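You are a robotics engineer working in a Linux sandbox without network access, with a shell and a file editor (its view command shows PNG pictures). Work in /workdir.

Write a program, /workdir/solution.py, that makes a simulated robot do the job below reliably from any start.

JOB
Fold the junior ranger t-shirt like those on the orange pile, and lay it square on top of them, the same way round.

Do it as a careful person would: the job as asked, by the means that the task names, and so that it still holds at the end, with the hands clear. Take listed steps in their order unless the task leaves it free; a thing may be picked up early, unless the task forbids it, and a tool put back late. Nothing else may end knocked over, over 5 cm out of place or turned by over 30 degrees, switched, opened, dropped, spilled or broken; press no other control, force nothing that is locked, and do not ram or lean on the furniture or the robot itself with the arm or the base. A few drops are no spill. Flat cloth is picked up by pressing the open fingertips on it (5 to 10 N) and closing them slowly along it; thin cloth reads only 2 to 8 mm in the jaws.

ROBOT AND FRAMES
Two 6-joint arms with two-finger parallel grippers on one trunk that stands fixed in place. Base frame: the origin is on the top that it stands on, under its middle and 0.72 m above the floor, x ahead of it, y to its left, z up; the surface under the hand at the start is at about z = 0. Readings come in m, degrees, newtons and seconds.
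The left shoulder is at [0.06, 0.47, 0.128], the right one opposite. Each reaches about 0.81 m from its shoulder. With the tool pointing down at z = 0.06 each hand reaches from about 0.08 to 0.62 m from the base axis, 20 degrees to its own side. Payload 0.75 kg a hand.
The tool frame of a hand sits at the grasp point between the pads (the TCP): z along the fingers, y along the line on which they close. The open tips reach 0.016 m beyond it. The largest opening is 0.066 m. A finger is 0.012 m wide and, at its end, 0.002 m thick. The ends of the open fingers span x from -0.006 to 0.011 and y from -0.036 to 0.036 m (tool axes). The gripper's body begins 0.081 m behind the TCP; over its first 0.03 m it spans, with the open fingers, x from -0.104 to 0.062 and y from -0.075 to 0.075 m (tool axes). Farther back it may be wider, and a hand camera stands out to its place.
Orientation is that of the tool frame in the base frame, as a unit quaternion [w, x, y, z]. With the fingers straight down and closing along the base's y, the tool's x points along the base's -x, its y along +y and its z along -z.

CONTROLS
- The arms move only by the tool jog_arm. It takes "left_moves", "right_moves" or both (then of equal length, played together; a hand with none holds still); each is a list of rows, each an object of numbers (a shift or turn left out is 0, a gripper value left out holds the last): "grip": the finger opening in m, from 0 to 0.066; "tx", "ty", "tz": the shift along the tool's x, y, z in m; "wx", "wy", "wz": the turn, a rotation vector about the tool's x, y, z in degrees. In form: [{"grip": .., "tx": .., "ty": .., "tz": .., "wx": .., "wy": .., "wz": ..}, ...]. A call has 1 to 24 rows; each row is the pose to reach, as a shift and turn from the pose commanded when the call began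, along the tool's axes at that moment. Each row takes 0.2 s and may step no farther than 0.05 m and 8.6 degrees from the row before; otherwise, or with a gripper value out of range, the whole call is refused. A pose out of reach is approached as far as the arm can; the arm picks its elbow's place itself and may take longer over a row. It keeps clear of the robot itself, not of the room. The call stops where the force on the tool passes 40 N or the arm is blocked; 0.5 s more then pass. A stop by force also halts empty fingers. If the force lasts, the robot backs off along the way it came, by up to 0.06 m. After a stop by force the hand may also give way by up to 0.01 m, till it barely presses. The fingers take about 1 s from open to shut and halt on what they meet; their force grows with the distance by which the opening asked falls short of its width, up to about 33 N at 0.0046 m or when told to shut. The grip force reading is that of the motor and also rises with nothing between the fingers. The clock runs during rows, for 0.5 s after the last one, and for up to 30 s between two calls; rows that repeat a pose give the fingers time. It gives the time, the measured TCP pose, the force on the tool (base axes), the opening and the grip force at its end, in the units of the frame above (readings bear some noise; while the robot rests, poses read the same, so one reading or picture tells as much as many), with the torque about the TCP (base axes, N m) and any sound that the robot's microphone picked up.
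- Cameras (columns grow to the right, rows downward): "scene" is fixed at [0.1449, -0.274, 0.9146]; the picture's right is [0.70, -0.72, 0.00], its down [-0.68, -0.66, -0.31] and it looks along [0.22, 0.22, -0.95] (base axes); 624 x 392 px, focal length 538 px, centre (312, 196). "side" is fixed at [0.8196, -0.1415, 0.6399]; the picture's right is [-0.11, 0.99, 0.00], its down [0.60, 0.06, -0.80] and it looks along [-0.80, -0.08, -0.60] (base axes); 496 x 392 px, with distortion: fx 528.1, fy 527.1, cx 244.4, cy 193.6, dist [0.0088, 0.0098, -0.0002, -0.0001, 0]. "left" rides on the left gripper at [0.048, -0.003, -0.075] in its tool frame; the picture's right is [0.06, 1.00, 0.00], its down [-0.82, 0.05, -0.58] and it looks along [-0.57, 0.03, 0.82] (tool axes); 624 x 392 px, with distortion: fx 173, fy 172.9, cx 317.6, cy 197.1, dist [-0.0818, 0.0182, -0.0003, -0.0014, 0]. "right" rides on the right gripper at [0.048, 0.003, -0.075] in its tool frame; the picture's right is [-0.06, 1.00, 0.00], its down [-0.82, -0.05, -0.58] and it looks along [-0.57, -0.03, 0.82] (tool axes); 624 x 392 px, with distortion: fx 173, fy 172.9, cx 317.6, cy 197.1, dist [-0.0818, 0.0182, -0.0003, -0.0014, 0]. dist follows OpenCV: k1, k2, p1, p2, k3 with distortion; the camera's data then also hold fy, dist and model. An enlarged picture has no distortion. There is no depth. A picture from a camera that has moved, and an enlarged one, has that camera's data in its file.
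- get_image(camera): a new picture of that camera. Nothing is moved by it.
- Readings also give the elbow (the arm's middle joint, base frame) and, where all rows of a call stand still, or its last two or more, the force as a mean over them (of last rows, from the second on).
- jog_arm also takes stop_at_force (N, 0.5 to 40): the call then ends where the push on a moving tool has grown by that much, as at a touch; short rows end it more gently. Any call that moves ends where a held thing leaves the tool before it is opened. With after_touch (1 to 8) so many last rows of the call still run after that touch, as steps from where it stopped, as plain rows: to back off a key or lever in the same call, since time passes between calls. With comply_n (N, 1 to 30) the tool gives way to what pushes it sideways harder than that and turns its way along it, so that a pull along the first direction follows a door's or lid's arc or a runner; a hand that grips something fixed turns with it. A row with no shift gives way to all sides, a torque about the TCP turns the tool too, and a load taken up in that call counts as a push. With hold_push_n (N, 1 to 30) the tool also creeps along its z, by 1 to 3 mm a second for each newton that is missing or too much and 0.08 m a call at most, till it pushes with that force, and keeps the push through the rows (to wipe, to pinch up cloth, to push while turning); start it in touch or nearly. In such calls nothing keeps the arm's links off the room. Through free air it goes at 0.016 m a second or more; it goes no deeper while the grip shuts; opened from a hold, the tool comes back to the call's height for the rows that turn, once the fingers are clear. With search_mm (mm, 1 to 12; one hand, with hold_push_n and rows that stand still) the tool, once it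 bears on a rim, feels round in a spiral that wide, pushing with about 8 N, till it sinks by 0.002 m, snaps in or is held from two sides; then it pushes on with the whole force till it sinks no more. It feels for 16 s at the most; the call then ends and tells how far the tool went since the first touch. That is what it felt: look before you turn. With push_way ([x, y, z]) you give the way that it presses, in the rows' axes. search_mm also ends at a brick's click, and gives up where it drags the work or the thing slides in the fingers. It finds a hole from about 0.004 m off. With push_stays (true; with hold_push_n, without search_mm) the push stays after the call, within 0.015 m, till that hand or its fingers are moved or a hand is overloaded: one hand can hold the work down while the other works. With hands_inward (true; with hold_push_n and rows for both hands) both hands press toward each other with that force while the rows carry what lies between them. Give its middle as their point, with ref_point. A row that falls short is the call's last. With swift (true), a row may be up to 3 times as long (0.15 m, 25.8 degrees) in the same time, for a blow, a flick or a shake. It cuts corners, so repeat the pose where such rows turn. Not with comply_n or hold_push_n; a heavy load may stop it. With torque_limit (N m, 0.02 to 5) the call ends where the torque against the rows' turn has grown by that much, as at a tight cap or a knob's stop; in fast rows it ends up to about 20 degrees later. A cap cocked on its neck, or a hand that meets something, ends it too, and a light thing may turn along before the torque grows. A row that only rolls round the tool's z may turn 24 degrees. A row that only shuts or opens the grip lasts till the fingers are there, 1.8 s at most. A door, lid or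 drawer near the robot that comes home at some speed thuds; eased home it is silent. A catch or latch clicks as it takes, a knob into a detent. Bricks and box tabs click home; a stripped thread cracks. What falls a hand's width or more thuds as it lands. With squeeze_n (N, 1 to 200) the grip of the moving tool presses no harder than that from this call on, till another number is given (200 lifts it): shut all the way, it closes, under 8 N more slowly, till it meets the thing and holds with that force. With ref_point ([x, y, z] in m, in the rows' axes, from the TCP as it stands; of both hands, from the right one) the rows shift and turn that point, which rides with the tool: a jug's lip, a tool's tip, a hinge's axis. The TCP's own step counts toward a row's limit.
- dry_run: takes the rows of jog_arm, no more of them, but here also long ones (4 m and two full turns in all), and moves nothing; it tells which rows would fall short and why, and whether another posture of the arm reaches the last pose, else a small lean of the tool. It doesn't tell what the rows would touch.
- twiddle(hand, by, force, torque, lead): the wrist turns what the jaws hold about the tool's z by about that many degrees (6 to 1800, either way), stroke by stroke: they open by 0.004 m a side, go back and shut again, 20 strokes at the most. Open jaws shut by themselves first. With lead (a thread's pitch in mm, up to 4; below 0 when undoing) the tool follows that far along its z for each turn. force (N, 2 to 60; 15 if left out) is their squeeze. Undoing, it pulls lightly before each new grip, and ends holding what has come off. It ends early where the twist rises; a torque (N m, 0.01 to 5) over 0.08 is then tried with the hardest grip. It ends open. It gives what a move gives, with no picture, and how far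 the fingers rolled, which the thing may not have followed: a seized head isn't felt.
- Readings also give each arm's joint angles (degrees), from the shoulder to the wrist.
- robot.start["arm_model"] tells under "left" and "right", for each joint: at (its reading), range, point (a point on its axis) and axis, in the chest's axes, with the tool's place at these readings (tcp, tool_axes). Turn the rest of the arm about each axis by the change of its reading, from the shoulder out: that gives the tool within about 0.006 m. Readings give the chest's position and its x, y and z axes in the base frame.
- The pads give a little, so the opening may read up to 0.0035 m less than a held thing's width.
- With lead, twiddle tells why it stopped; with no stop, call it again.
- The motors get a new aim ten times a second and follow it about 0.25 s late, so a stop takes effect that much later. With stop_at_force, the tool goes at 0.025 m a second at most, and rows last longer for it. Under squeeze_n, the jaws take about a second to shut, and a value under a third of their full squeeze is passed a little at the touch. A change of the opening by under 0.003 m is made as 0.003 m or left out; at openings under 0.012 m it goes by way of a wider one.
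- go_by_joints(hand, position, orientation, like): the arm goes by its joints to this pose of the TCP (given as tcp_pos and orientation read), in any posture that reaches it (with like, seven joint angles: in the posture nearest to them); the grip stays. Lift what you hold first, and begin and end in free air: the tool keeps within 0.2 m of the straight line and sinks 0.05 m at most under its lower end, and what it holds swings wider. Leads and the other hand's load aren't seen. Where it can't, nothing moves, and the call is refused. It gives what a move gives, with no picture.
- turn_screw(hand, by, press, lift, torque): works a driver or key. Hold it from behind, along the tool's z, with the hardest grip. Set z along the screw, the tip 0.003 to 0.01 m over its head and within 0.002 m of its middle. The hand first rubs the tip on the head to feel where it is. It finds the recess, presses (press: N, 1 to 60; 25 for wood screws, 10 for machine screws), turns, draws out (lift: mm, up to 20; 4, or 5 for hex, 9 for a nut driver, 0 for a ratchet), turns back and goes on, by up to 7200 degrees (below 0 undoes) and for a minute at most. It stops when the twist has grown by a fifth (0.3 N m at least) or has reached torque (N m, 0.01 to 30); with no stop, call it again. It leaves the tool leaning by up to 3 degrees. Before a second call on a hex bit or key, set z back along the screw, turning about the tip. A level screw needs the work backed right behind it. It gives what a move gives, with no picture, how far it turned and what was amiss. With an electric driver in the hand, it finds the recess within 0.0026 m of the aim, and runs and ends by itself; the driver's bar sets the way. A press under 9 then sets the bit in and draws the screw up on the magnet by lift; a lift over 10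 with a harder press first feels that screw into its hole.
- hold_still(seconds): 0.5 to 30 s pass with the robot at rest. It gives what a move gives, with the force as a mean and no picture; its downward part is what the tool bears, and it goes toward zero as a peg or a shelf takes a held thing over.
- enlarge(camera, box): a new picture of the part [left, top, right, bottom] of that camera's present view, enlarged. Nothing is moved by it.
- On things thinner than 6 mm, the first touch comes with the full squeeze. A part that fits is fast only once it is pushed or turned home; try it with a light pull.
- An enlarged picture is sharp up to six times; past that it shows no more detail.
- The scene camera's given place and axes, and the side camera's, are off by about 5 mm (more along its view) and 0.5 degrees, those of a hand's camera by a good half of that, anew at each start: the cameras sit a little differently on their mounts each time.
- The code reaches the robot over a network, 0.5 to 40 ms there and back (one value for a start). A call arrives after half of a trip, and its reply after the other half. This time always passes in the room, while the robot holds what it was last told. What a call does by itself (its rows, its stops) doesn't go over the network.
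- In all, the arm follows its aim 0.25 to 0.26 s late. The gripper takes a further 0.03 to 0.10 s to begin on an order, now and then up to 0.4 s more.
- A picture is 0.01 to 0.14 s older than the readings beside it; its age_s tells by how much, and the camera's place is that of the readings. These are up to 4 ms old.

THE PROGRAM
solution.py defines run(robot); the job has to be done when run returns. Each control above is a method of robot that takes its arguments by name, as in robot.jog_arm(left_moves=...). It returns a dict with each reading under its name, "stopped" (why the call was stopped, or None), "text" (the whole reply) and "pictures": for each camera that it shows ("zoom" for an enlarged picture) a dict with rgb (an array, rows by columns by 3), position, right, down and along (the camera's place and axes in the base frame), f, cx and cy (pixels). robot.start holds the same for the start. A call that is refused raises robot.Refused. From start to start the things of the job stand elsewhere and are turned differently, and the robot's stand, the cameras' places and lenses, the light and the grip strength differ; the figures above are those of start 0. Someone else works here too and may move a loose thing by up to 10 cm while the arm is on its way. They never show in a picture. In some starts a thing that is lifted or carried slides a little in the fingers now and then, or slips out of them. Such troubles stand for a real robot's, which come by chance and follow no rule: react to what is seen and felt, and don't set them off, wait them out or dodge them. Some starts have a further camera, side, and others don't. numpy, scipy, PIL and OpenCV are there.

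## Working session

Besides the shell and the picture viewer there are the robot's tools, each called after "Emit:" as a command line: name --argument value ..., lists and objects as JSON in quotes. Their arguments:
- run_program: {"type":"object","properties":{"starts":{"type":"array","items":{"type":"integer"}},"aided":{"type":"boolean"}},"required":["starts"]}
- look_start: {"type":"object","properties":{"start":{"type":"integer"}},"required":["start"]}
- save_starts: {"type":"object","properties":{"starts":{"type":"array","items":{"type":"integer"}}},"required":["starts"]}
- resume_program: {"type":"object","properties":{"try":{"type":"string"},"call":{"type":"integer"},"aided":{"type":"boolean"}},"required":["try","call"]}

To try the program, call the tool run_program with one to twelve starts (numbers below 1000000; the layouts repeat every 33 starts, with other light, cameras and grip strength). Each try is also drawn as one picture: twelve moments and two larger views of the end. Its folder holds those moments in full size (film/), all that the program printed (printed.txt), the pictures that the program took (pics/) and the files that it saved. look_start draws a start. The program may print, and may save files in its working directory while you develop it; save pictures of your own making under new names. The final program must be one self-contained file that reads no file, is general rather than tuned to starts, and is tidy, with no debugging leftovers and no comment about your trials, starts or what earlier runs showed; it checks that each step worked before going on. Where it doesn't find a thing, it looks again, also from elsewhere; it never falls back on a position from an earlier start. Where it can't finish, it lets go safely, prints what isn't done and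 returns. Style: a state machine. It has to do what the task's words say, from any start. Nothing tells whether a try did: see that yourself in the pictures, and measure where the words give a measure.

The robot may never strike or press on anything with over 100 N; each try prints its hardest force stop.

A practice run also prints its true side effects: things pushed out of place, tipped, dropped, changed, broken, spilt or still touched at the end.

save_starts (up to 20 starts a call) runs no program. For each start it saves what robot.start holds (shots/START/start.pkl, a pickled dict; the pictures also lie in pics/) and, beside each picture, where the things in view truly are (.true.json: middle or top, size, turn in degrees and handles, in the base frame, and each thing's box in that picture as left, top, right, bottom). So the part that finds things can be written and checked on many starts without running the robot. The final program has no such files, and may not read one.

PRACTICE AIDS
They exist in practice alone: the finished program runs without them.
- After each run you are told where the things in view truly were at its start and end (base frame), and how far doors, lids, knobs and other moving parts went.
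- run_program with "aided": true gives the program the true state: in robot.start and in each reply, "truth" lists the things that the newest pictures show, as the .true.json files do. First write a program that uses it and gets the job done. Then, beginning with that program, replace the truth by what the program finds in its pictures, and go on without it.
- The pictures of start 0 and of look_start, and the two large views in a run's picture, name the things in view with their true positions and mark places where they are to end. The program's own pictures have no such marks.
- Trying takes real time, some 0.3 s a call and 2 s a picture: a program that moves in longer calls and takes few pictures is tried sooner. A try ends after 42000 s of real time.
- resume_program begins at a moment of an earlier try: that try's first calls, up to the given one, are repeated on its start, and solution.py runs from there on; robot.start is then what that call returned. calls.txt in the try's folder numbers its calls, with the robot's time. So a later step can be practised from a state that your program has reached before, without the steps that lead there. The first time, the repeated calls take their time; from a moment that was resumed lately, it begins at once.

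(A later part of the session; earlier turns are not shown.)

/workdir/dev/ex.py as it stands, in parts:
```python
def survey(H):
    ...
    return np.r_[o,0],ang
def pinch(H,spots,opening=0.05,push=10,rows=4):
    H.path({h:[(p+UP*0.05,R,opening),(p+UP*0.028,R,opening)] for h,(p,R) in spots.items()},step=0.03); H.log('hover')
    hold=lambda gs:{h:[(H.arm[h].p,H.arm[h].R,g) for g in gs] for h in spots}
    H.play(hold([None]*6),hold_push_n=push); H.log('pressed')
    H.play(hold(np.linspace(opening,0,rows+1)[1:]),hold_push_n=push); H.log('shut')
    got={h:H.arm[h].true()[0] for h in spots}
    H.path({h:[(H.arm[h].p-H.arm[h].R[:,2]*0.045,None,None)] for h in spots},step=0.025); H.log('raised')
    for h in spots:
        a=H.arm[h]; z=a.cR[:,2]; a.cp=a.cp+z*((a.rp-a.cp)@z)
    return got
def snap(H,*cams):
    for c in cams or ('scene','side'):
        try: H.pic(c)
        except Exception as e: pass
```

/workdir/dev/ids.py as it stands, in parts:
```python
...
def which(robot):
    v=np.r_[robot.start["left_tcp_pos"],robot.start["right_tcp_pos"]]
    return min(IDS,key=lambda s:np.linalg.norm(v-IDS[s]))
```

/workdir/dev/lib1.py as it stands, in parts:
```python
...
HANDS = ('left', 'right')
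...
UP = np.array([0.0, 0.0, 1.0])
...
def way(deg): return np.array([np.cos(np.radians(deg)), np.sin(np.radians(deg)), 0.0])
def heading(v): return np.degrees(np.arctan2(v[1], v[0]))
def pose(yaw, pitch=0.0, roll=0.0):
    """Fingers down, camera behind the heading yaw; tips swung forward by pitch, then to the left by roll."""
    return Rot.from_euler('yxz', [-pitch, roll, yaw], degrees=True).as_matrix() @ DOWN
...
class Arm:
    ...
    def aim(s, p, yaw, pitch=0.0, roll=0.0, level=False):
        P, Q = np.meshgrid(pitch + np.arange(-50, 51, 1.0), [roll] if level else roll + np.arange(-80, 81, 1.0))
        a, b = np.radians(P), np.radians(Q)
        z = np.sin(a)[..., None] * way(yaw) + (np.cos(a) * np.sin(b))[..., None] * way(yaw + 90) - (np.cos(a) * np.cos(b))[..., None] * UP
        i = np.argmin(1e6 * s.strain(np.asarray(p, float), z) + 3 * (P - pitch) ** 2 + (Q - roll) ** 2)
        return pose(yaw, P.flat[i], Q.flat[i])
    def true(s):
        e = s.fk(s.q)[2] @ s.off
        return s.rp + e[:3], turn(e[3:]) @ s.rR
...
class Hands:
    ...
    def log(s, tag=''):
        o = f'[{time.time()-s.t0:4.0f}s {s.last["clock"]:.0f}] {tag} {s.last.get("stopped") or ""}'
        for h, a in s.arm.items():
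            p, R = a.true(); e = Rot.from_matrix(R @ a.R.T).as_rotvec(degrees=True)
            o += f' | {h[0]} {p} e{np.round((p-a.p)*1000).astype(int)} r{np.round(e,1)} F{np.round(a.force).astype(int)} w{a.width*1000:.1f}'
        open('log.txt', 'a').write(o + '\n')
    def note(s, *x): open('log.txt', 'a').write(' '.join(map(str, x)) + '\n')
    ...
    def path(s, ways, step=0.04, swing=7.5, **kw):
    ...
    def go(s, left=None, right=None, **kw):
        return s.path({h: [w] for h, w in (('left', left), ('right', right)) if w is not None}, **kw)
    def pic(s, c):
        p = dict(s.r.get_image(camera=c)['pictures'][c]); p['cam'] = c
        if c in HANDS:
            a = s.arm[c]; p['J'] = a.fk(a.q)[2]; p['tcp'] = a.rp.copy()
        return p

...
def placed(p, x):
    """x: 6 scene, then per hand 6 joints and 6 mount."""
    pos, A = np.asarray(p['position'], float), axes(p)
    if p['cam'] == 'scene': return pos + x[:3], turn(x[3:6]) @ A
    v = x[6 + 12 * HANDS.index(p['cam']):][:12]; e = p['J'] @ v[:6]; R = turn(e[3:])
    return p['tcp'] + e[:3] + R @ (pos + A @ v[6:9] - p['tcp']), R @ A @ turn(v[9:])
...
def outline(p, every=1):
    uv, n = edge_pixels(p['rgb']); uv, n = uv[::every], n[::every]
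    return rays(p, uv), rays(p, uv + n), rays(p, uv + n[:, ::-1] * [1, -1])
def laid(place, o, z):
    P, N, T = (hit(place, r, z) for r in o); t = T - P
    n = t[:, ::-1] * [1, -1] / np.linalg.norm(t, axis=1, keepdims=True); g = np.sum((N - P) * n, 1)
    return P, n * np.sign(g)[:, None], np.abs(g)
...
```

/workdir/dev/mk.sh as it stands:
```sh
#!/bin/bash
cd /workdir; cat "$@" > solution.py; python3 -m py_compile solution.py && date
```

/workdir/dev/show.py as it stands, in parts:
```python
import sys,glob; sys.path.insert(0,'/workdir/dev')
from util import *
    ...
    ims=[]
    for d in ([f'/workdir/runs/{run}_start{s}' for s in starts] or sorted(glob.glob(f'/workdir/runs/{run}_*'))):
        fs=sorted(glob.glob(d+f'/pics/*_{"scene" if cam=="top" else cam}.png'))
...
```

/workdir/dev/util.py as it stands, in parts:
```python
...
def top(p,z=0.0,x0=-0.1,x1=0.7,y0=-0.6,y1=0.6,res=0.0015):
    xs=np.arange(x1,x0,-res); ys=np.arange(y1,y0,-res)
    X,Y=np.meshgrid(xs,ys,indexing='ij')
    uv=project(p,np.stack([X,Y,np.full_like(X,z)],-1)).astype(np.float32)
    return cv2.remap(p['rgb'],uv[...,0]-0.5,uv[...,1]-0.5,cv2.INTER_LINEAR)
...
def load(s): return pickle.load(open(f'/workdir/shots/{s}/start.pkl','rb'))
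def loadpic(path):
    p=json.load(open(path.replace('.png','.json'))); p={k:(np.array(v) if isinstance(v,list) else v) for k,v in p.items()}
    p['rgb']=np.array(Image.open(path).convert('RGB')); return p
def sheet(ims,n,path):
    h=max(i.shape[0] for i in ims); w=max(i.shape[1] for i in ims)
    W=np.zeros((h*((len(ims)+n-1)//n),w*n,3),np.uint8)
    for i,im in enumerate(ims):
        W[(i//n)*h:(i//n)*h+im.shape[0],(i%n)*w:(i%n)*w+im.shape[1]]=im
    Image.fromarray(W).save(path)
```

View /tmp/b.png

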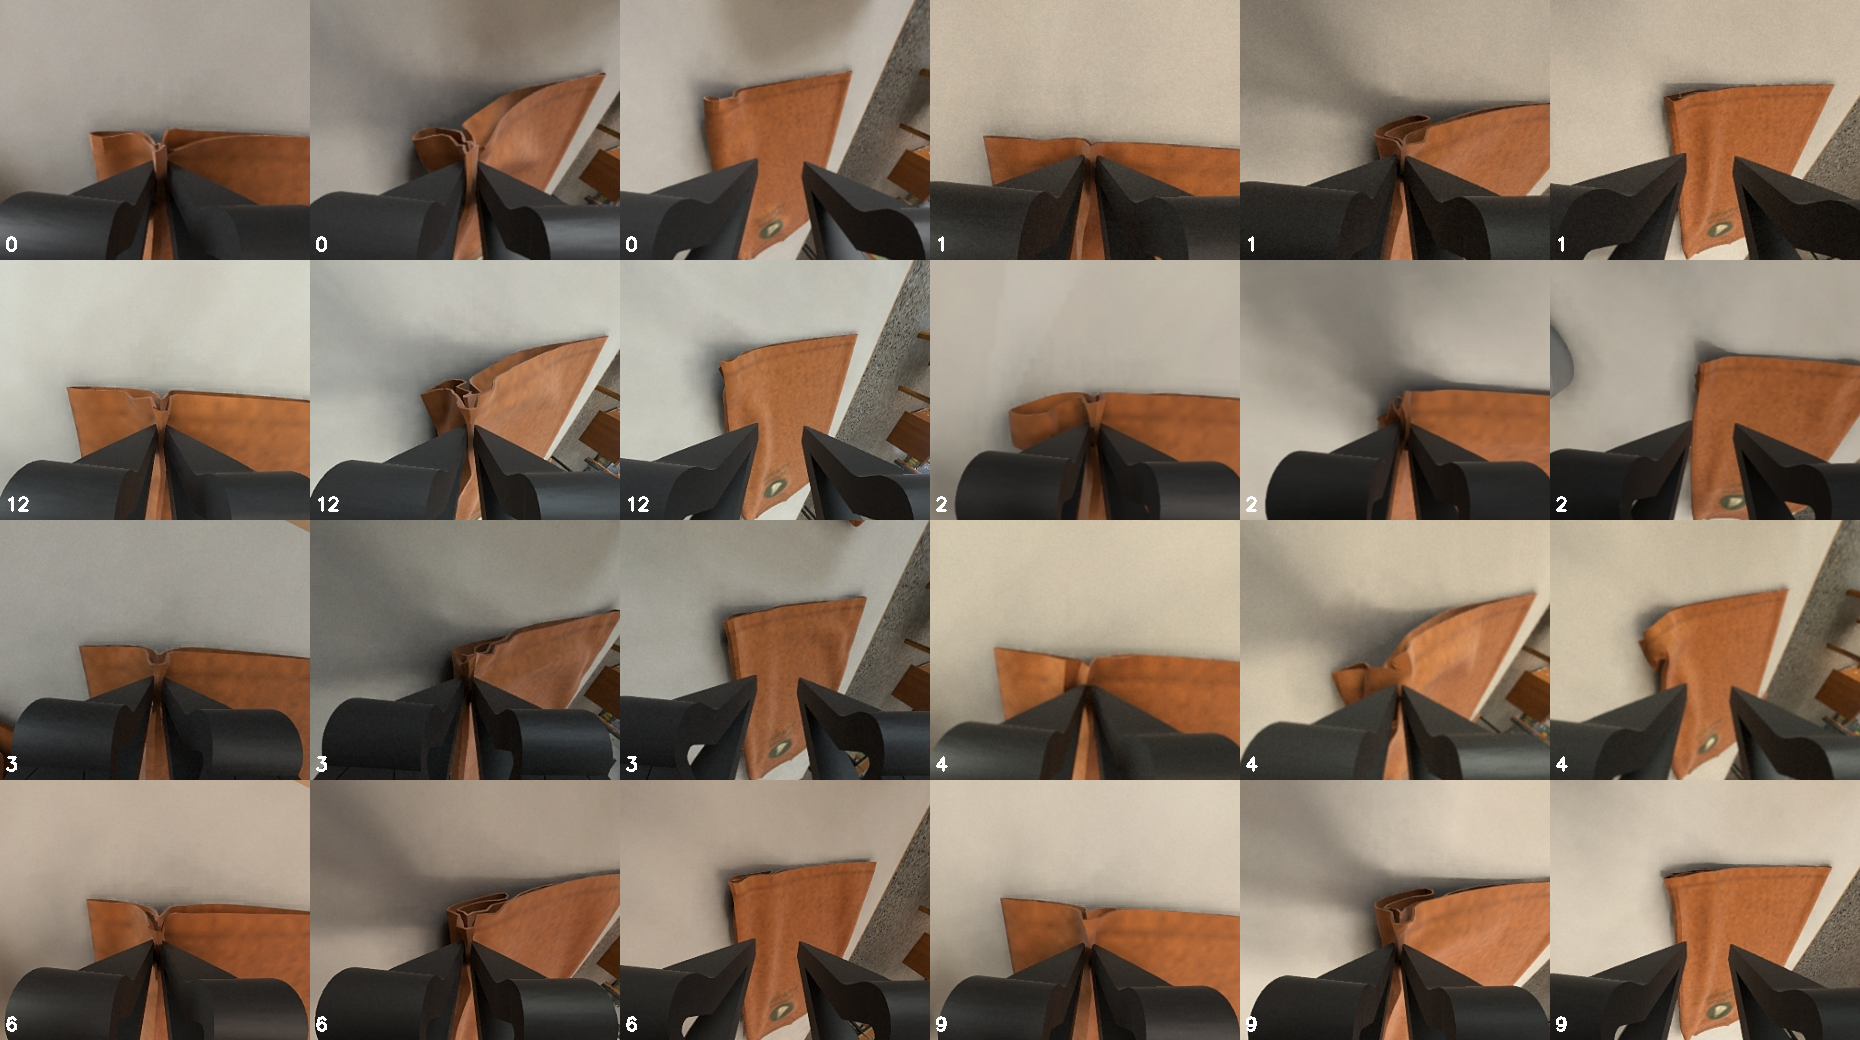

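View /tmp/a.png

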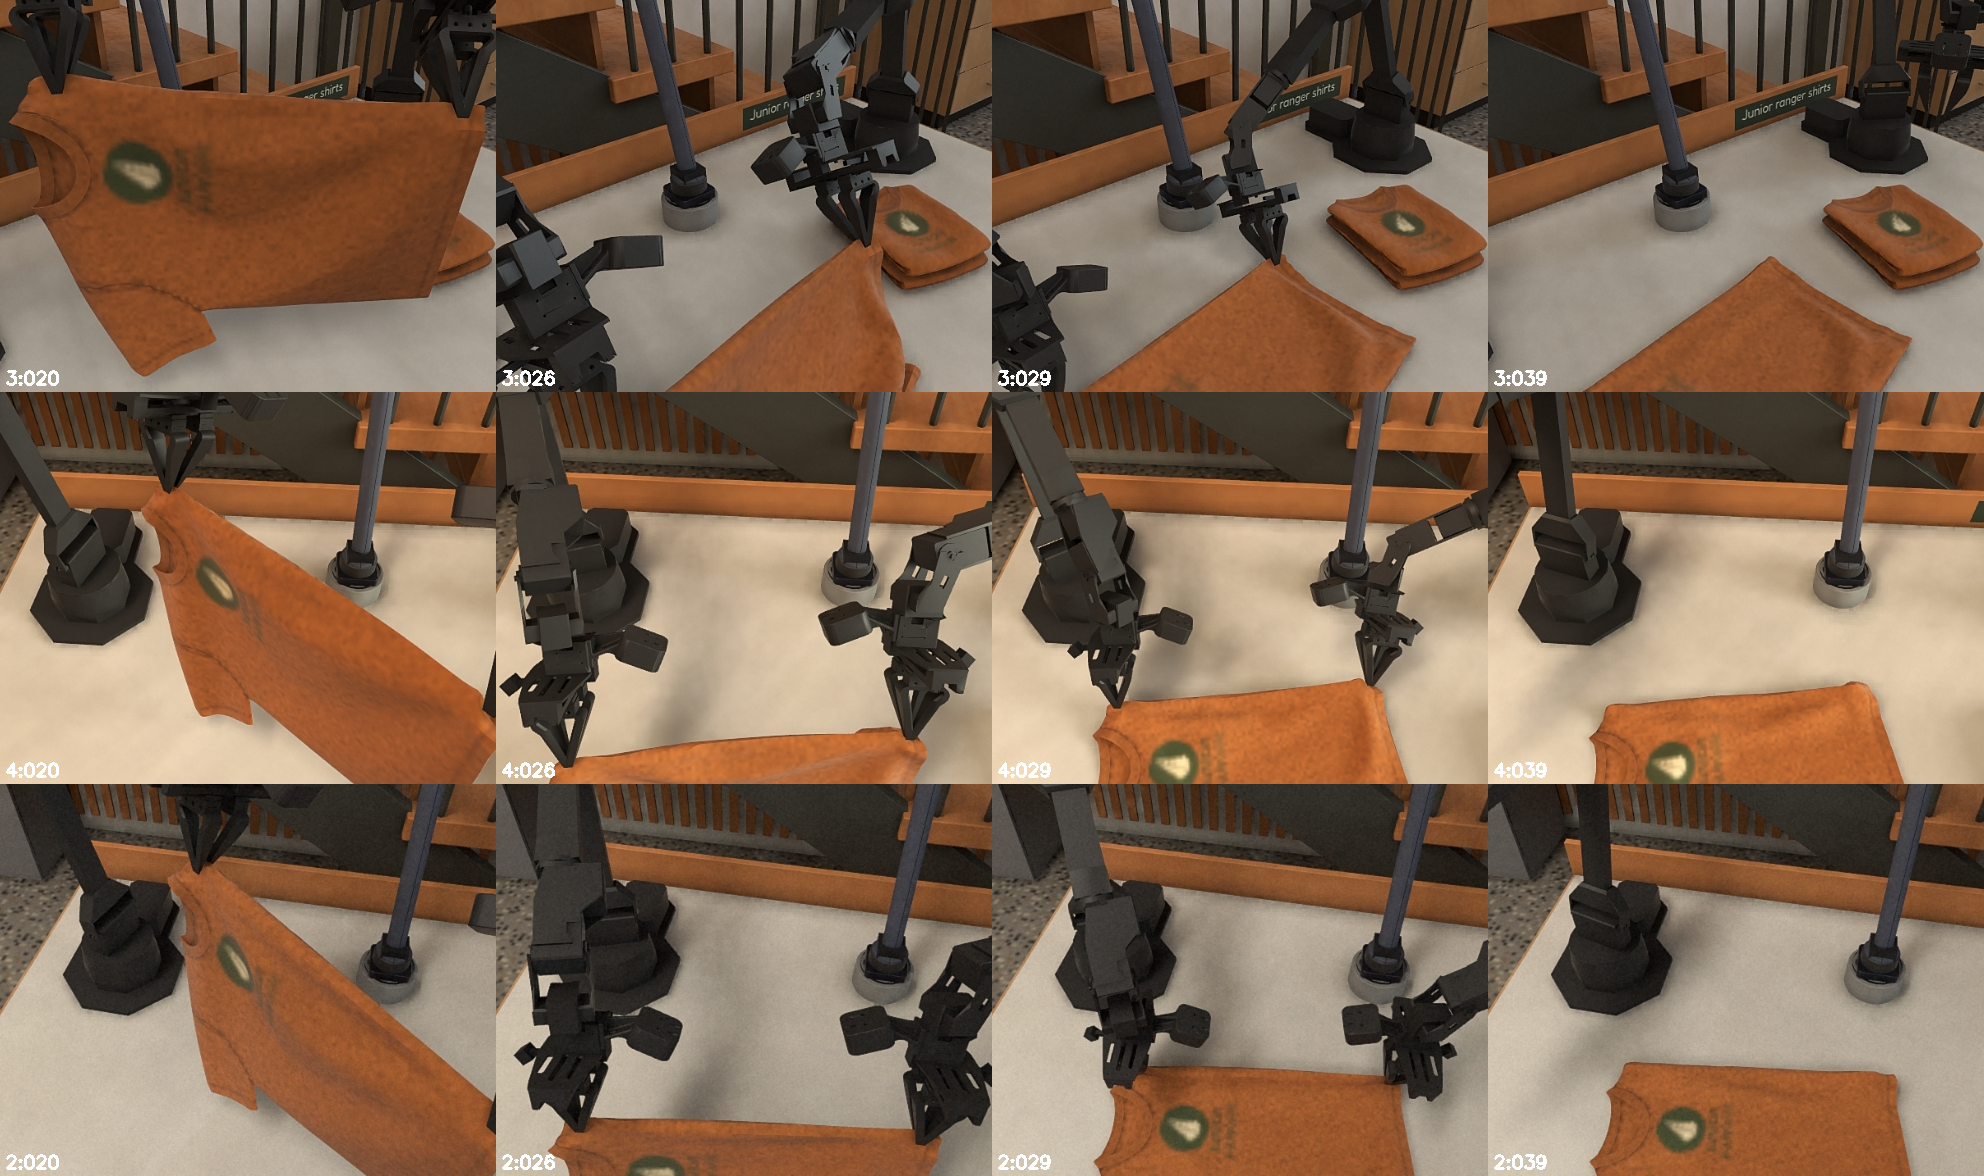

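```bash
cd /workdir; python3 - <<'E'
import json
P={}
for s in range(33):
    t=[x for x in json.load(open(f'shots/{s}/pics/000_scene.true.json'))['things'] if 'folded' in x['name']]
    t=max(t,key=lambda x:x['centre'][2]); P[s]=(t['centre'][0],t['centre'][1],t['yaw']-90)
open('dev/ids.py','a').write('PILE=%r\n'%P)
E
cat >> dev/ex.py <<'E'
def edges(H,cams,z):
    E=[]
    for c in cams:
        v=H.pic(c); E.append(laid(placed(v,H.x),outline(v),z))
    P,N,G=(np.concatenate(t) for t in zip(*E)); k=G<0.003
    return P[k],N[k]
def side(P,N,p,q,gate=0.03):
    """straight edge near the segment p->q, cloth on its left"""
    p,q=np.array(p[:2]),np.array(q[:2])
    for g in (gate,gate/2,0.007,0.004):
        L=np.linalg.norm(q-p); t=(q-p)/L; n=np.array([t[1],-t[0]]); s=(P-p)@t/L; d=(P-p)@n
        k=(s>0)&(s<1)&(abs(d)<g)&(N@n>0.85)
        if k.sum()<10: return None
        c=np.linalg.lstsq(np.r_[np.c_[1-s[k],s[k]],[[1,-1]]],np.r_[d[k],0],rcond=None)[0]; p=p+c[0]*n; q=q+c[1]*n
    return np.r_[p,0],np.r_[q,0]
def cross(l,m):
    s=np.linalg.solve(np.c_[(l[1]-l[0])[:2],(m[0]-m[1])[:2]],(m[0]-l[0])[:2]); return l[0]+s[0]*(l[1]-l[0])
def sync(H,hs=HANDS):
    for h in hs: H.arm[h].cp=H.arm[h].rp.copy()
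def release(H,hs,op=0.025,up=0.07):
    H.path({h:[(None,None,op)] for h in hs})
    A=H.arm; H.path({h:[(A[h].p-0.04*A[h].R[:,2],None,None),(A[h].p-0.04*A[h].R[:,2]+UP*up,None,None)] for h in hs},step=0.025); H.log('off')
E
sed -i 's/def pinch(H,spots,opening=0.05,push=10,rows=4)/def pinch(H,spots,opening=0.05,push=10,rows=2)/' dev/ex.py
cat > dev/e4.py <<'E'
VAR={1:(0.035,15,0.025,55,0.066),3:(0.035,10,0.025,55,0.045),6:(0.04,7,0.025,55,0.066),9:(0.045,15,0.025,55,0.045),0:(0.03,15,0.015,55,0.066),12:(0.04,20,0.025,55,0.045),
     2:(0.035,15,0.025,35,0.066),4:(0.035,15,0.04,55,0.045),5:(0.05,7,0.015,35,0.066),7:(0.035,15,0.015,35,0.045),8:(0.045,10,0.04,55,0.066),10:(0.028,10,0.025,55,0.045)}
def run(robot):
    H=Hands(robot); S=which(robot); op,push,inset,ln,op3=VAR[S]; H.note(VAR[S]); A=H.arm
    o,ang=survey(H); a,b=way(ang),way(ang+90)
    pl,pr=o-inset*a+0.095*b,o-0.40*a+0.095*b
    got=pinch(H,{'left':(pl,A['left'].aim(pl+UP*0.05,ang-180,level=True)),'right':(pr,A['right'].aim(pr+UP*0.02,ang,-8,level=True))},op,push)
    snap(H,'left')
    if min(A[h].width for h in HANDS)<0.001: print('miss 1'); return
    L=np.linalg.norm((got['left']-got['right'])[:2])+0.002
    def line(hem,phi,z,roll,pl,rr=None):
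        hem=np.array([*hem[:2],z]); sh=hem-L*way(phi); return (hem,A['left'].aim(hem,phi-180,pl,roll),None),(sh,A['right'].aim(sh,phi,0,-(roll if rr is None else rr)),None)
    def moves(ws,**kw):
        l,r=zip(*[line(*w) for w in ws]); H.path({'left':l,'right':r},**kw)
    h0=got['left'][:2]
    moves([(h0+[0.01,-0.01],ang+2,0.10,5,0),((0.46,0.01),ang+10,0.2,15,0),((0.45,0.01),ang+22,0.30,20,0),((0.44,0.03),50,0.37,25,0),((0.44,0.03),68,0.38,30,0),((0.45,0.03),86,0.38,35,0),((0.46,0.03),104,0.38,40,0)],step=0.04); H.log('turned'); snap(H,'left')
    moves([((0.48,0.02),98,0.28,40,5),((0.41,0.02),98,0.17,ln,8,35),((0.35,0.02),98,0.09,ln,10,35)],step=0.025); H.log('half'); snap(H,'left'); sync(H)
    moves([((0.29,0.02),98,0.045,ln,12,35)],step=0.02); H.log('low'); snap(H,'left')
    moves([((0.25,0.02),98,0.033,min(ln,50),15,30),((0.22,0.02),98,0.022,min(ln,40),15,25)],step=0.015); H.log('down'); snap(H,'left','right')
    H1=A['left'].true()[0]*[1,1,0]; S1=A['right'].true()[0]*[1,1,0]; ang=heading(H1-S1); a,b=way(ang),way(ang+90)
    release(H,HANDS)
    H.go(left=(H1-0.19*b+UP*0.12,pose(ang-180,10),None),right=(S1-0.19*b+UP*0.12,pose(ang),None))
    P,N=edges(H,('scene','left','right'),0.005)
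    f1=side(P,N,H1-0.03*a,S1+0.02*a); hem=side(P,N,H1+inset*a-0.22*b,H1+inset*a-0.04*b); H.note('f1',f1,'hem',hem)
    c=cross(f1,hem); ang=heading(f1[0]-f1[1]); a,b=way(ang),way(ang+90)
    pl,pr=c-inset*a-0.192*b,c-0.40*a-0.192*b
    got=pinch(H,{'left':(pl,A['left'].aim(pl+UP*0.05,ang-180,level=True)),'right':(pr,A['right'].aim(pr+UP*0.02,ang,0,level=True))},op,push)
    snap(H,'left')
    if min(A[h].width for h in HANDS)<0.001: print('miss 2'); return
    L=np.linalg.norm((got['left']-got['right'])[:2])+0.002
    at=lambda d,z,roll,rr=None:(c-inset*a-d*b,ang,z,-roll,10,None if rr is None else -rr)
    moves([at(0.165,0.08,10),at(0.12,0.135,15),at(0.06,0.17,20),at(0.03,0.175,20)],step=0.025); H.log('open'); snap(H,'scene','side','left','right')
    moves([at(0.085,0.135,35),at(0.13,0.09,ln,35)],step=0.02); H.log('half'); snap(H,'left','right'); sync(H)
    moves([at(0.165,0.05,ln,35),at(0.19,0.035,min(ln,50),35),at(0.20,0.025,min(ln,40),30)],step=0.015); H.log('down'); snap(H,'left','right')
    release(H,HANDS)
    m=c-0.215*a-0.095*b
    H.go(left=(c-0.095*b+UP*0.14,pose(ang-180,10),None),right=(m+UP*0.16,pose(ang-90),None))
    P,N=edges(H,('scene','left','right'),0.007); snap(H,'side')
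    f1=side(P,N,c-0.03*a,c-0.38*a); f2=side(P,N,c-0.38*a-0.195*b,c-0.03*a-0.195*b); hem=side(P,N,c-0.17*b,c-0.03*b); H.note('f1',f1,'f2',f2,'hem',hem)
    c1,c2=cross(f1,hem),cross(f2,hem); ang=heading(f1[0]-f1[1]+f2[1]-f2[0]); a,b=way(ang),way(ang+90); H.note('width',np.linalg.norm(c1-c2),np.linalg.norm(f1[1]-f2[0]))
    m=(c1+c2)/2-0.215*a
    H.go(left=((0.25,0.30,0.2),pose(-90),None)); snap(H,'scene')
    pinch(H,{'right':(m+UP*0.008,pose(ang-90))},op3,push); snap(H,'right')
    if A['right'].width<0.001: print('miss 3'); return
    def one(h,ws,**kw): H.path({h:[(np.array([*p[:2],z]),A[h].aim([*p[:2],z],phi-90,0,-roll),None) for p,phi,z,roll in ws]},**kw)
    one('right',[(m,ang,0.26,0)],step=0.025); H.log('hang'); snap(H,'scene','side','right')
    one('right',[((0.25,-0.13),45,0.27,0),((0.16,-0.07),0,0.27,10)],step=0.03); snap(H,'scene','side')
    one('right',[((0.17,-0.05),0,0.21,20),((0.27,-0.04),0,0.11,30)],step=0.025); sync(H,['right']); snap(H,'scene','side')
    one('right',[((0.33,-0.04),0,0.05,40),((0.37,-0.04),0,0.03,40)],step=0.02); H.log('down'); snap(H,'right')
    e=A['right'].true()[0]*[1,1,0]
    release(H,['right'],0.03)
    H.go(right=((0.35,-0.45,0.2),pose(0),None),step=0.048); snap(H,'scene','side')
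    H.go(left=(e+[-0.05,0.03,0.14],A['left'].aim(e+[-0.05,0.03,0.14],-90),None),step=0.048)
    P,N=edges(H,('scene','left'),0.01); ang=0; a,b=way(0),way(90)
    fo=side(P,N,e-0.07*b,e+0.07*b); f1=side(P,N,e-0.02*a+0.095*b,e-0.18*a+0.095*b); f2=side(P,N,e-0.18*a-0.095*b,e-0.02*a-0.095*b); H.note(fo,f1,f2)
    if fo is None or f1 is None or f2 is None: print('lost'); return
    e=(cross(fo,f1)+cross(fo,f2))/2; ang=heading(f1[0]-f1[1]+f2[1]-f2[0]); a=way(ang)
    g=e-0.018*a
    pinch(H,{'left':(g+UP*0.012,A['left'].aim(g+UP*0.05,ang-90,level=True))},0.06,8); snap(H,'left')
    if A['left'].width<0.001: print('miss 4'); return
    px,py,pa=PILE[S]; pc=np.array([px,py,0]); d=way(pa)
    one('left',[(g-0.03*a,ang,0.13,10),(g-0.11*a,ang,0.24,10),(g-0.15*a,ang,0.31,0)],step=0.025); H.log('hang'); snap(H,'scene','side','left')
    one('left',[(pc-0.08*d,pa,0.31,15)],step=0.03); snap(H,'scene','side')
    one('left',[(pc-0.07*d,pa,0.245,25),(pc+0.025*d,pa,0.15,35)],step=0.025); sync(H,['left']); snap(H,'scene','side')
    one('left',[(pc+0.08*d,pa,0.095,45),(pc+0.11*d,pa,0.068,50)],step=0.02); H.log('down'); snap(H,'left')
    release(H,['left'],0.035)
    H.go(left=(pc+0.08*d+UP*0.24,pose(pa,-25),0.066)); snap(H,'left')
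    H.go(left=((0.25,0.62,0.24),pose(0),None),step=0.048); snap(H)
E
dev/mk.sh dev/lib1.py dev/ids.py dev/ex.py dev/e4.py
```

```text
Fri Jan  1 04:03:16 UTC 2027
```

Emit:
run_program --starts '[1,3,6,9,0,12,2,4,5,7,8,10]'

```text
start 1: the program ran to its end; ended at 122 s after 103 calls; force stops 0; side effects: none; picture: runs/007_start1/film.png
truly, at the start (base frame, m): orange t-shirt middle [0.264, -0.101, 0.002], its own corners (two of the hem, then the upper outer ends) [[0.525, -0.216, 0.002], [0.456, 0.11, 0.002], [0.099, 0.122, 0.003], [0.204, -0.372, 0.003]], the middle of its top edge [0.066, -0.143, 0.002], 100% lying open; folded orange t-shirt middle [0.283, 0.332, 0.031], turned 112.0 degrees; folded orange t-shirt middle [0.286, 0.329, 0.01], turned 110.0 degrees
truly, at the end (base frame, m): orange t-shirt middle [0.279, 0.341, 0.063], its own corners (two of the hem, then the upper outer ends) [[0.239, 0.295, 0.043], [0.254, 0.364, 0.043], [0.175, 0.354, 0.044], [0.231, 0.275, 0.042]], the middle of its top edge [0.194, 0.372, 0.048], 25% lying open; folded orange t-shirt middle [0.283, 0.332, 0.031], turned 112.0 degrees; folded orange t-shirt middle [0.286, 0.329, 0.01], turned 110.0 degrees

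start 3: the program ran to its end; ended at 117 s after 102 calls; force stops 0; side effects: none; picture: runs/007_start3/film.png
truly, at the start (base frame, m): orange t-shirt middle [0.264, -0.101, 0.002], its own corners (two of the hem, then the upper outer ends) [[0.525, -0.216, 0.002], [0.456, 0.11, 0.002], [0.099, 0.122, 0.003], [0.204, -0.372, 0.003]], the middle of its top edge [0.066, -0.143, 0.002], 100% lying open; folded orange t-shirt middle [0.28, 0.242, 0.031], turned 78.0 degrees; folded orange t-shirt middle [0.282, 0.241, 0.01], turned 75.0 degrees
truly, at the end (base frame, m): orange t-shirt middle [0.284, 0.236, 0.061], its own corners (two of the hem, then the upper outer ends) [[0.194, 0.207, 0.05], [0.28, 0.273, 0.043], [0.231, 0.311, 0.043], [0.17, 0.174, 0.033]], the middle of its top edge [0.219, 0.26, 0.073], 26% lying open; folded orange t-shirt middle [0.28, 0.242, 0.031], turned 78.0 degrees; folded orange t-shirt middle [0.282, 0.241, 0.01], turned 75.0 degrees

start 6: the program ran to its end; ended at 113 s after 102 calls; force stops 1, the hardest at 40 N; side effects: none; picture: runs/007_start6/film.png
truly, at the start (base frame, m): orange t-shirt middle [0.264, -0.101, 0.002], its own corners (two of the hem, then the upper outer ends) [[0.525, -0.216, 0.002], [0.456, 0.11, 0.002], [0.099, 0.122, 0.003], [0.204, -0.372, 0.003]], the middle of its top edge [0.066, -0.143, 0.002], 100% lying open; folded orange t-shirt middle [0.347, 0.326, 0.031], turned 80.0 degrees; folded orange t-shirt middle [0.349, 0.327, 0.01], turned 78.0 degrees
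truly, at the end (base frame, m): orange t-shirt middle [0.353, 0.327, 0.064], its own corners (two of the hem, then the upper outer ends) [[0.258, 0.281, 0.044], [0.341, 0.364, 0.043], [0.276, 0.422, 0.043], [0.258, 0.302, 0.068]], the middle of its top edge [0.278, 0.327, 0.064], 23% lying open; folded orange t-shirt middle [0.347, 0.326, 0.031], turned 80.0 degrees; folded orange t-shirt middle [0.349, 0.327, 0.01], turned 78.0 degrees
STOPPED stopped in row 4 (left hand): the force on the tool passed its limit at 40 N (the readings are from after the stop); the commanded pose is now the measured one

start 9: the program ran to its end; ended at 117 s after 102 calls; force stops 0; side effects: none; picture: runs/007_start9/film.png
truly, at the start (base frame, m): orange t-shirt middle [0.264, -0.101, 0.002], its own corners (two of the hem, then the upper outer ends) [[0.525, -0.216, 0.002], [0.456, 0.11, 0.002], [0.099, 0.122, 0.003], [0.204, -0.372, 0.003]], the middle of its top edge [0.066, -0.143, 0.002], 100% lying open; folded orange t-shirt middle [0.361, 0.287, 0.031], turned 110.0 degrees; folded orange t-shirt middle [0.363, 0.282, 0.01], turned 107.0 degrees
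truly, at the end (base frame, m): orange t-shirt middle [0.369, 0.297, 0.065], its own corners (two of the hem, then the upper outer ends) [[0.317, 0.212, 0.049], [0.317, 0.314, 0.047], [0.253, 0.299, 0.043], [0.297, 0.203, 0.044]], the middle of its top edge [0.296, 0.283, 0.045], 24% lying open; folded orange t-shirt middle [0.361, 0.287, 0.031], turned 110.0 degrees; folded orange t-shirt middle [0.363, 0.282, 0.01], turned 107.0 degrees

start 0: the program ran to its end; ended at 20 s after 13 calls; force stops 0; side effects: ranger tee is still touched; picture: runs/007_start0/film.png
truly, at the start (base frame, m): orange t-shirt middle [0.264, -0.101, 0.002], its own corners (two of the hem, then the upper outer ends) [[0.525, -0.216, 0.002], [0.456, 0.11, 0.002], [0.099, 0.122, 0.003], [0.204, -0.372, 0.003]], the middle of its top edge [0.066, -0.143, 0.002], 100% lying open; folded orange t-shirt middle [0.32, 0.262, 0.031], turned 113.0 degrees; folded orange t-shirt middle [0.323, 0.26, 0.01], turned 110.0 degrees
truly, at the end (base frame, m): orange t-shirt middle [0.262, -0.097, 0.003], its own corners (two of the hem, then the upper outer ends) [[0.522, -0.208, 0.002], [0.451, 0.106, 0.002], [0.093, 0.101, 0.002], [0.198, -0.359, 0.002]], the middle of its top edge [0.064, -0.13, 0.002], 100% lying open; folded orange t-shirt middle [0.323, 0.26, 0.01], turned 110.0 degrees; folded orange t-shirt middle [0.32, 0.262, 0.031], turned 113.0 degrees
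STOPPED stopped in row 2 (left hand): the held thing left the tool; the commanded pose is now the measured one
miss 1

start 12: the program crashed; ended at 55 s after 51 calls; force stops 0; side effects: none; picture: runs/007_start12/film.png
truly, at the start (base frame, m): orange t-shirt middle [0.264, -0.101, 0.002], its own corners (two of the hem, then the upper outer ends) [[0.525, -0.216, 0.002], [0.456, 0.11, 0.002], [0.099, 0.122, 0.003], [0.204, -0.372, 0.003]], the middle of its top edge [0.066, -0.143, 0.002], 100% lying open; folded orange t-shirt middle [0.335, 0.38, 0.031], turned 92.0 degrees; folded orange t-shirt middle [0.336, 0.377, 0.01], turned 89.0 degrees
truly, at the end (base frame, m): orange t-shirt middle [0.379, -0.175, 0.004], its own corners (two of the hem, then the upper outer ends) [[0.467, 0.069, 0.002], [0.293, 0.038, 0.002], [0.394, -0.282, 0.001], [0.569, -0.255, -0.052]], the middle of its top edge [0.385, -0.374, 0.002], 74% lying open; folded orange t-shirt middle [0.335, 0.38, 0.031], turned 92.0 degrees; folded orange t-shirt middle [0.336, 0.377, 0.01], turned 89.0 degrees
STOPPED stopped in row 1 (right hand): the held thing left the tool; the commanded pose is now the measured one
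Traceback (most recent call last):
  File "solution.py", line 285, in run
    c1,c2=cross(f1,hem),cross(f2,hem); ang=heading(f1[0]-f1[1]+f2[1]-f2[0]); a,b=way(ang),way(ang+90); H.note('width',np.linalg.norm(c1-c2),np.linalg.norm(f1[1]-f2[0]))
                        ~~~~~^^^^^^^^
  File "solution.py", line 240, in cross
    s=np.linalg.solve(np.c_[(l[1]-l[0])[:2],(m[0]-m[1])[:2]],(m[0]-l[0])[:2]); return l[0]+s[0]*(l[1]-l[0])
                             ~^^^
TypeError: 'NoneType' object is not subscriptable

start 2: the program ran to its end; ended at 121 s after 102 calls; force stops 0; side effects: none; picture: runs/007_start2/film.png
truly, at the start (base frame, m): orange t-shirt middle [0.264, -0.101, 0.002], its own corners (two of the hem, then the upper outer ends) [[0.525, -0.216, 0.002], [0.456, 0.11, 0.002], [0.099, 0.122, 0.003], [0.204, -0.372, 0.003]], the middle of its top edge [0.066, -0.143, 0.002], 100% lying open; folded orange t-shirt middle [0.348, 0.357, 0.031], turned 79.0 degrees; folded orange t-shirt middle [0.35, 0.357, 0.01], turned 76.0 degrees
truly, at the end (base frame, m): orange t-shirt middle [0.353, 0.346, 0.059], its own corners (two of the hem, then the upper outer ends) [[0.296, 0.372, 0.045], [0.311, 0.43, 0.043], [0.253, 0.464, 0.028], [0.261, 0.279, 0.04]], the middle of its top edge [0.295, 0.393, 0.048], 28% lying open; folded orange t-shirt middle [0.348, 0.357, 0.031], turned 79.0 degrees; folded orange t-shirt middle [0.35, 0.357, 0.01], turned 76.0 degrees

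start 4: the program ran to its end; ended at 120 s after 102 calls; force stops 0; side effects: none; picture: runs/007_start4/film.png
truly, at the start (base frame, m): orange t-shirt middle [0.264, -0.101, 0.002], its own corners (two of the hem, then the upper outer ends) [[0.525, -0.216, 0.002], [0.456, 0.11, 0.002], [0.099, 0.122, 0.003], [0.204, -0.372, 0.003]], the middle of its top edge [0.066, -0.143, 0.002], 100% lying open; folded orange t-shirt middle [0.335, 0.336, 0.031], turned 100.0 degrees; folded orange t-shirt middle [0.335, 0.326, 0.01], turned 98.0 degrees
truly, at the end (base frame, m): orange t-shirt middle [0.339, 0.35, 0.064], its own corners (two of the hem, then the upper outer ends) [[0.277, 0.265, 0.043], [0.298, 0.35, 0.043], [0.24, 0.351, 0.047], [0.25, 0.268, 0.052]], the middle of its top edge [0.264, 0.349, 0.073], 23% lying open; folded orange t-shirt middle [0.335, 0.336, 0.031], turned 100.0 degrees; folded orange t-shirt middle [0.335, 0.326, 0.01], turned 98.0 degrees

start 5: the program ran to its end; ended at 113 s after 103 calls; force stops 0; side effects: none; picture: runs/007_start5/film.png
truly, at the start (base frame, m): orange t-shirt middle [0.264, -0.101, 0.002], its own corners (two of the hem, then the upper outer ends) [[0.525, -0.216, 0.002], [0.456, 0.11, 0.002], [0.099, 0.122, 0.003], [0.204, -0.372, 0.003]], the middle of its top edge [0.066, -0.143, 0.002], 100% lying open; folded orange t-shirt middle [0.327, 0.264, 0.031], turned 117.0 degrees; folded orange t-shirt middle [0.33, 0.265, 0.01], turned 115.0 degrees
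truly, at the end (base frame, m): orange t-shirt middle [0.318, 0.277, 0.064], its own corners (two of the hem, then the upper outer ends) [[0.298, 0.251, 0.043], [0.274, 0.299, 0.043], [0.196, 0.276, 0.043], [0.282, 0.207, 0.043]], the middle of its top edge [0.253, 0.297, 0.043], 23% lying open; folded orange t-shirt middle [0.327, 0.264, 0.031], turned 117.0 degrees; folded orange t-shirt middle [0.33, 0.265, 0.01], turned 115.0 degrees

start 7: the program ran to its end; ended at 119 s after 103 calls; force stops 1, the hardest at 40 N; side effects: none; picture: runs/007_start7/film.png
truly, at the start (base frame, m): orange t-shirt middle [0.264, -0.101, 0.002], its own corners (two of the hem, then the upper outer ends) [[0.525, -0.216, 0.002], [0.456, 0.11, 0.002], [0.099, 0.122, 0.003], [0.204, -0.372, 0.003]], the middle of its top edge [0.066, -0.143, 0.002], 100% lying open; folded orange t-shirt middle [0.349, 0.336, 0.031], turned 86.0 degrees; folded orange t-shirt middle [0.351, 0.336, 0.01], turned 83.0 degrees
truly, at the end (base frame, m): orange t-shirt middle [0.354, 0.338, 0.063], its own corners (two of the hem, then the upper outer ends) [[0.301, 0.31, 0.043], [0.317, 0.355, 0.043], [0.298, 0.439, 0.035], [0.24, 0.294, 0.043]], the middle of its top edge [0.309, 0.419, 0.045], 24% lying open; folded orange t-shirt middle [0.349, 0.336, 0.031], turned 86.0 degrees; folded orange t-shirt middle [0.351, 0.336, 0.01], turned 83.0 degrees
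STOPPED stopped in row 4 (left hand): the force on the tool passed its limit at 40 N (the readings are from after the stop); the commanded pose is now the measured one

start 8: the program ran to its end; ended at 92 s after 78 calls; force stops 0; side effects: none; picture: runs/007_start8/film.png
truly, at the start (base frame, m): orange t-shirt middle [0.264, -0.101, 0.002], its own corners (two of the hem, then the upper outer ends) [[0.525, -0.216, 0.002], [0.456, 0.11, 0.002], [0.099, 0.122, 0.003], [0.204, -0.372, 0.003]], the middle of its top edge [0.066, -0.143, 0.002], 100% lying open; folded orange t-shirt middle [0.36, 0.339, 0.031], turned 79.0 degrees; folded orange t-shirt middle [0.362, 0.34, 0.01], turned 77.0 degrees
truly, at the end (base frame, m): orange t-shirt middle [0.251, -0.041, 0.022], its own corners (two of the hem, then the upper outer ends) [[0.225, -0.165, 0.001], [0.215, 0.002, 0.002], [0.167, -0.025, 0.001], [0.172, -0.077, 0.001]], the middle of its top edge [0.188, -0.03, 0.011], 24% lying open; folded orange t-shirt middle [0.36, 0.339, 0.031], turned 79.0 degrees; folded orange t-shirt middle [0.362, 0.34, 0.01], turned 77.0 degrees
lost

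start 10: the program ran to its end; ended at 118 s after 102 calls; force stops 0; side effects: none; picture: runs/007_start10/film.png
truly, at the start (base frame, m): orange t-shirt middle [0.264, -0.101, 0.002], its own corners (two of the hem, then the upper outer ends) [[0.525, -0.216, 0.002], [0.456, 0.11, 0.002], [0.099, 0.122, 0.003], [0.204, -0.372, 0.003]], the middle of its top edge [0.066, -0.143, 0.002], 100% lying open; folded orange t-shirt middle [0.271, 0.313, 0.031], turned 111.0 degrees; folded orange t-shirt middle [0.273, 0.308, 0.01], turned 108.0 degrees
truly, at the end (base frame, m): orange t-shirt middle [0.268, 0.339, 0.061], its own corners (two of the hem, then the upper outer ends) [[0.214, 0.322, 0.048], [0.157, 0.375, 0.022], [0.162, 0.351, 0.048], [0.203, 0.334, 0.053]], the middle of its top edge [0.192, 0.319, 0.051], 24% lying open; folded orange t-shirt middle [0.271, 0.313, 0.031], turned 111.0 degrees; folded orange t-shirt middle [0.273, 0.308, 0.01], turned 108.0 degrees
```

```bash
cd /workdir; cat > dev/stage.py <<'E'
import sys,glob; sys.path.insert(0,'/workdir/dev')
from util import *
run=sys.argv[1]; ims=[]
starts=sys.argv[4:]; idx=[int(i) for i in sys.argv[2].split(',')]
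for s in starts:
    d=f'/workdir/runs/{run}_start{s}'; fs=sorted(glob.glob(d+'/pics/*_scene.png'))
    for i in idx:
        try: p=loadpic(fs[i]); im=top(p,0.01,0.08,0.58,-0.42,0.12,0.0018); t=fs[i].split('/')[-1][:3]
        except IndexError: im=np.zeros((278,300,3),np.uint8); t=''
        cv2.putText(im,s+':'+t,(5,im.shape[0]-8),0,0.5,(255,255,255),2); ims.append(im)
sheet(ims,int(sys.argv[3]),'/tmp/a.png')
E
ls runs/007_start1/pics | grep png | tr '\n' ' ' | sed 's/.png//g'; python3 dev/stage.py 007 2,5,9 6 1 3 6 9 2 4 5 7 8 10
```

```text
000_left 000_right 000_scene 000_side 002_scene 004_left 005_right 008_left 009_right 015_left 019_left 021_left 024_left 026_left 027_right 032_scene 033_left 034_right 040_left 042_scene 043_side 044_left 045_right 047_left 048_right 050_left 051_right 056_scene 057_left 058_right 059_side 061_scene 067_right 069_scene 070_side 071_right 073_scene 074_side 076_scene 077_side 079_right 084_scene 085_side 087_scene 088_left 094_left 096_scene 097_side 098_left 100_scene 101_side 103_scene 104_side 106_left 111_left 113_scene 114_side 
```

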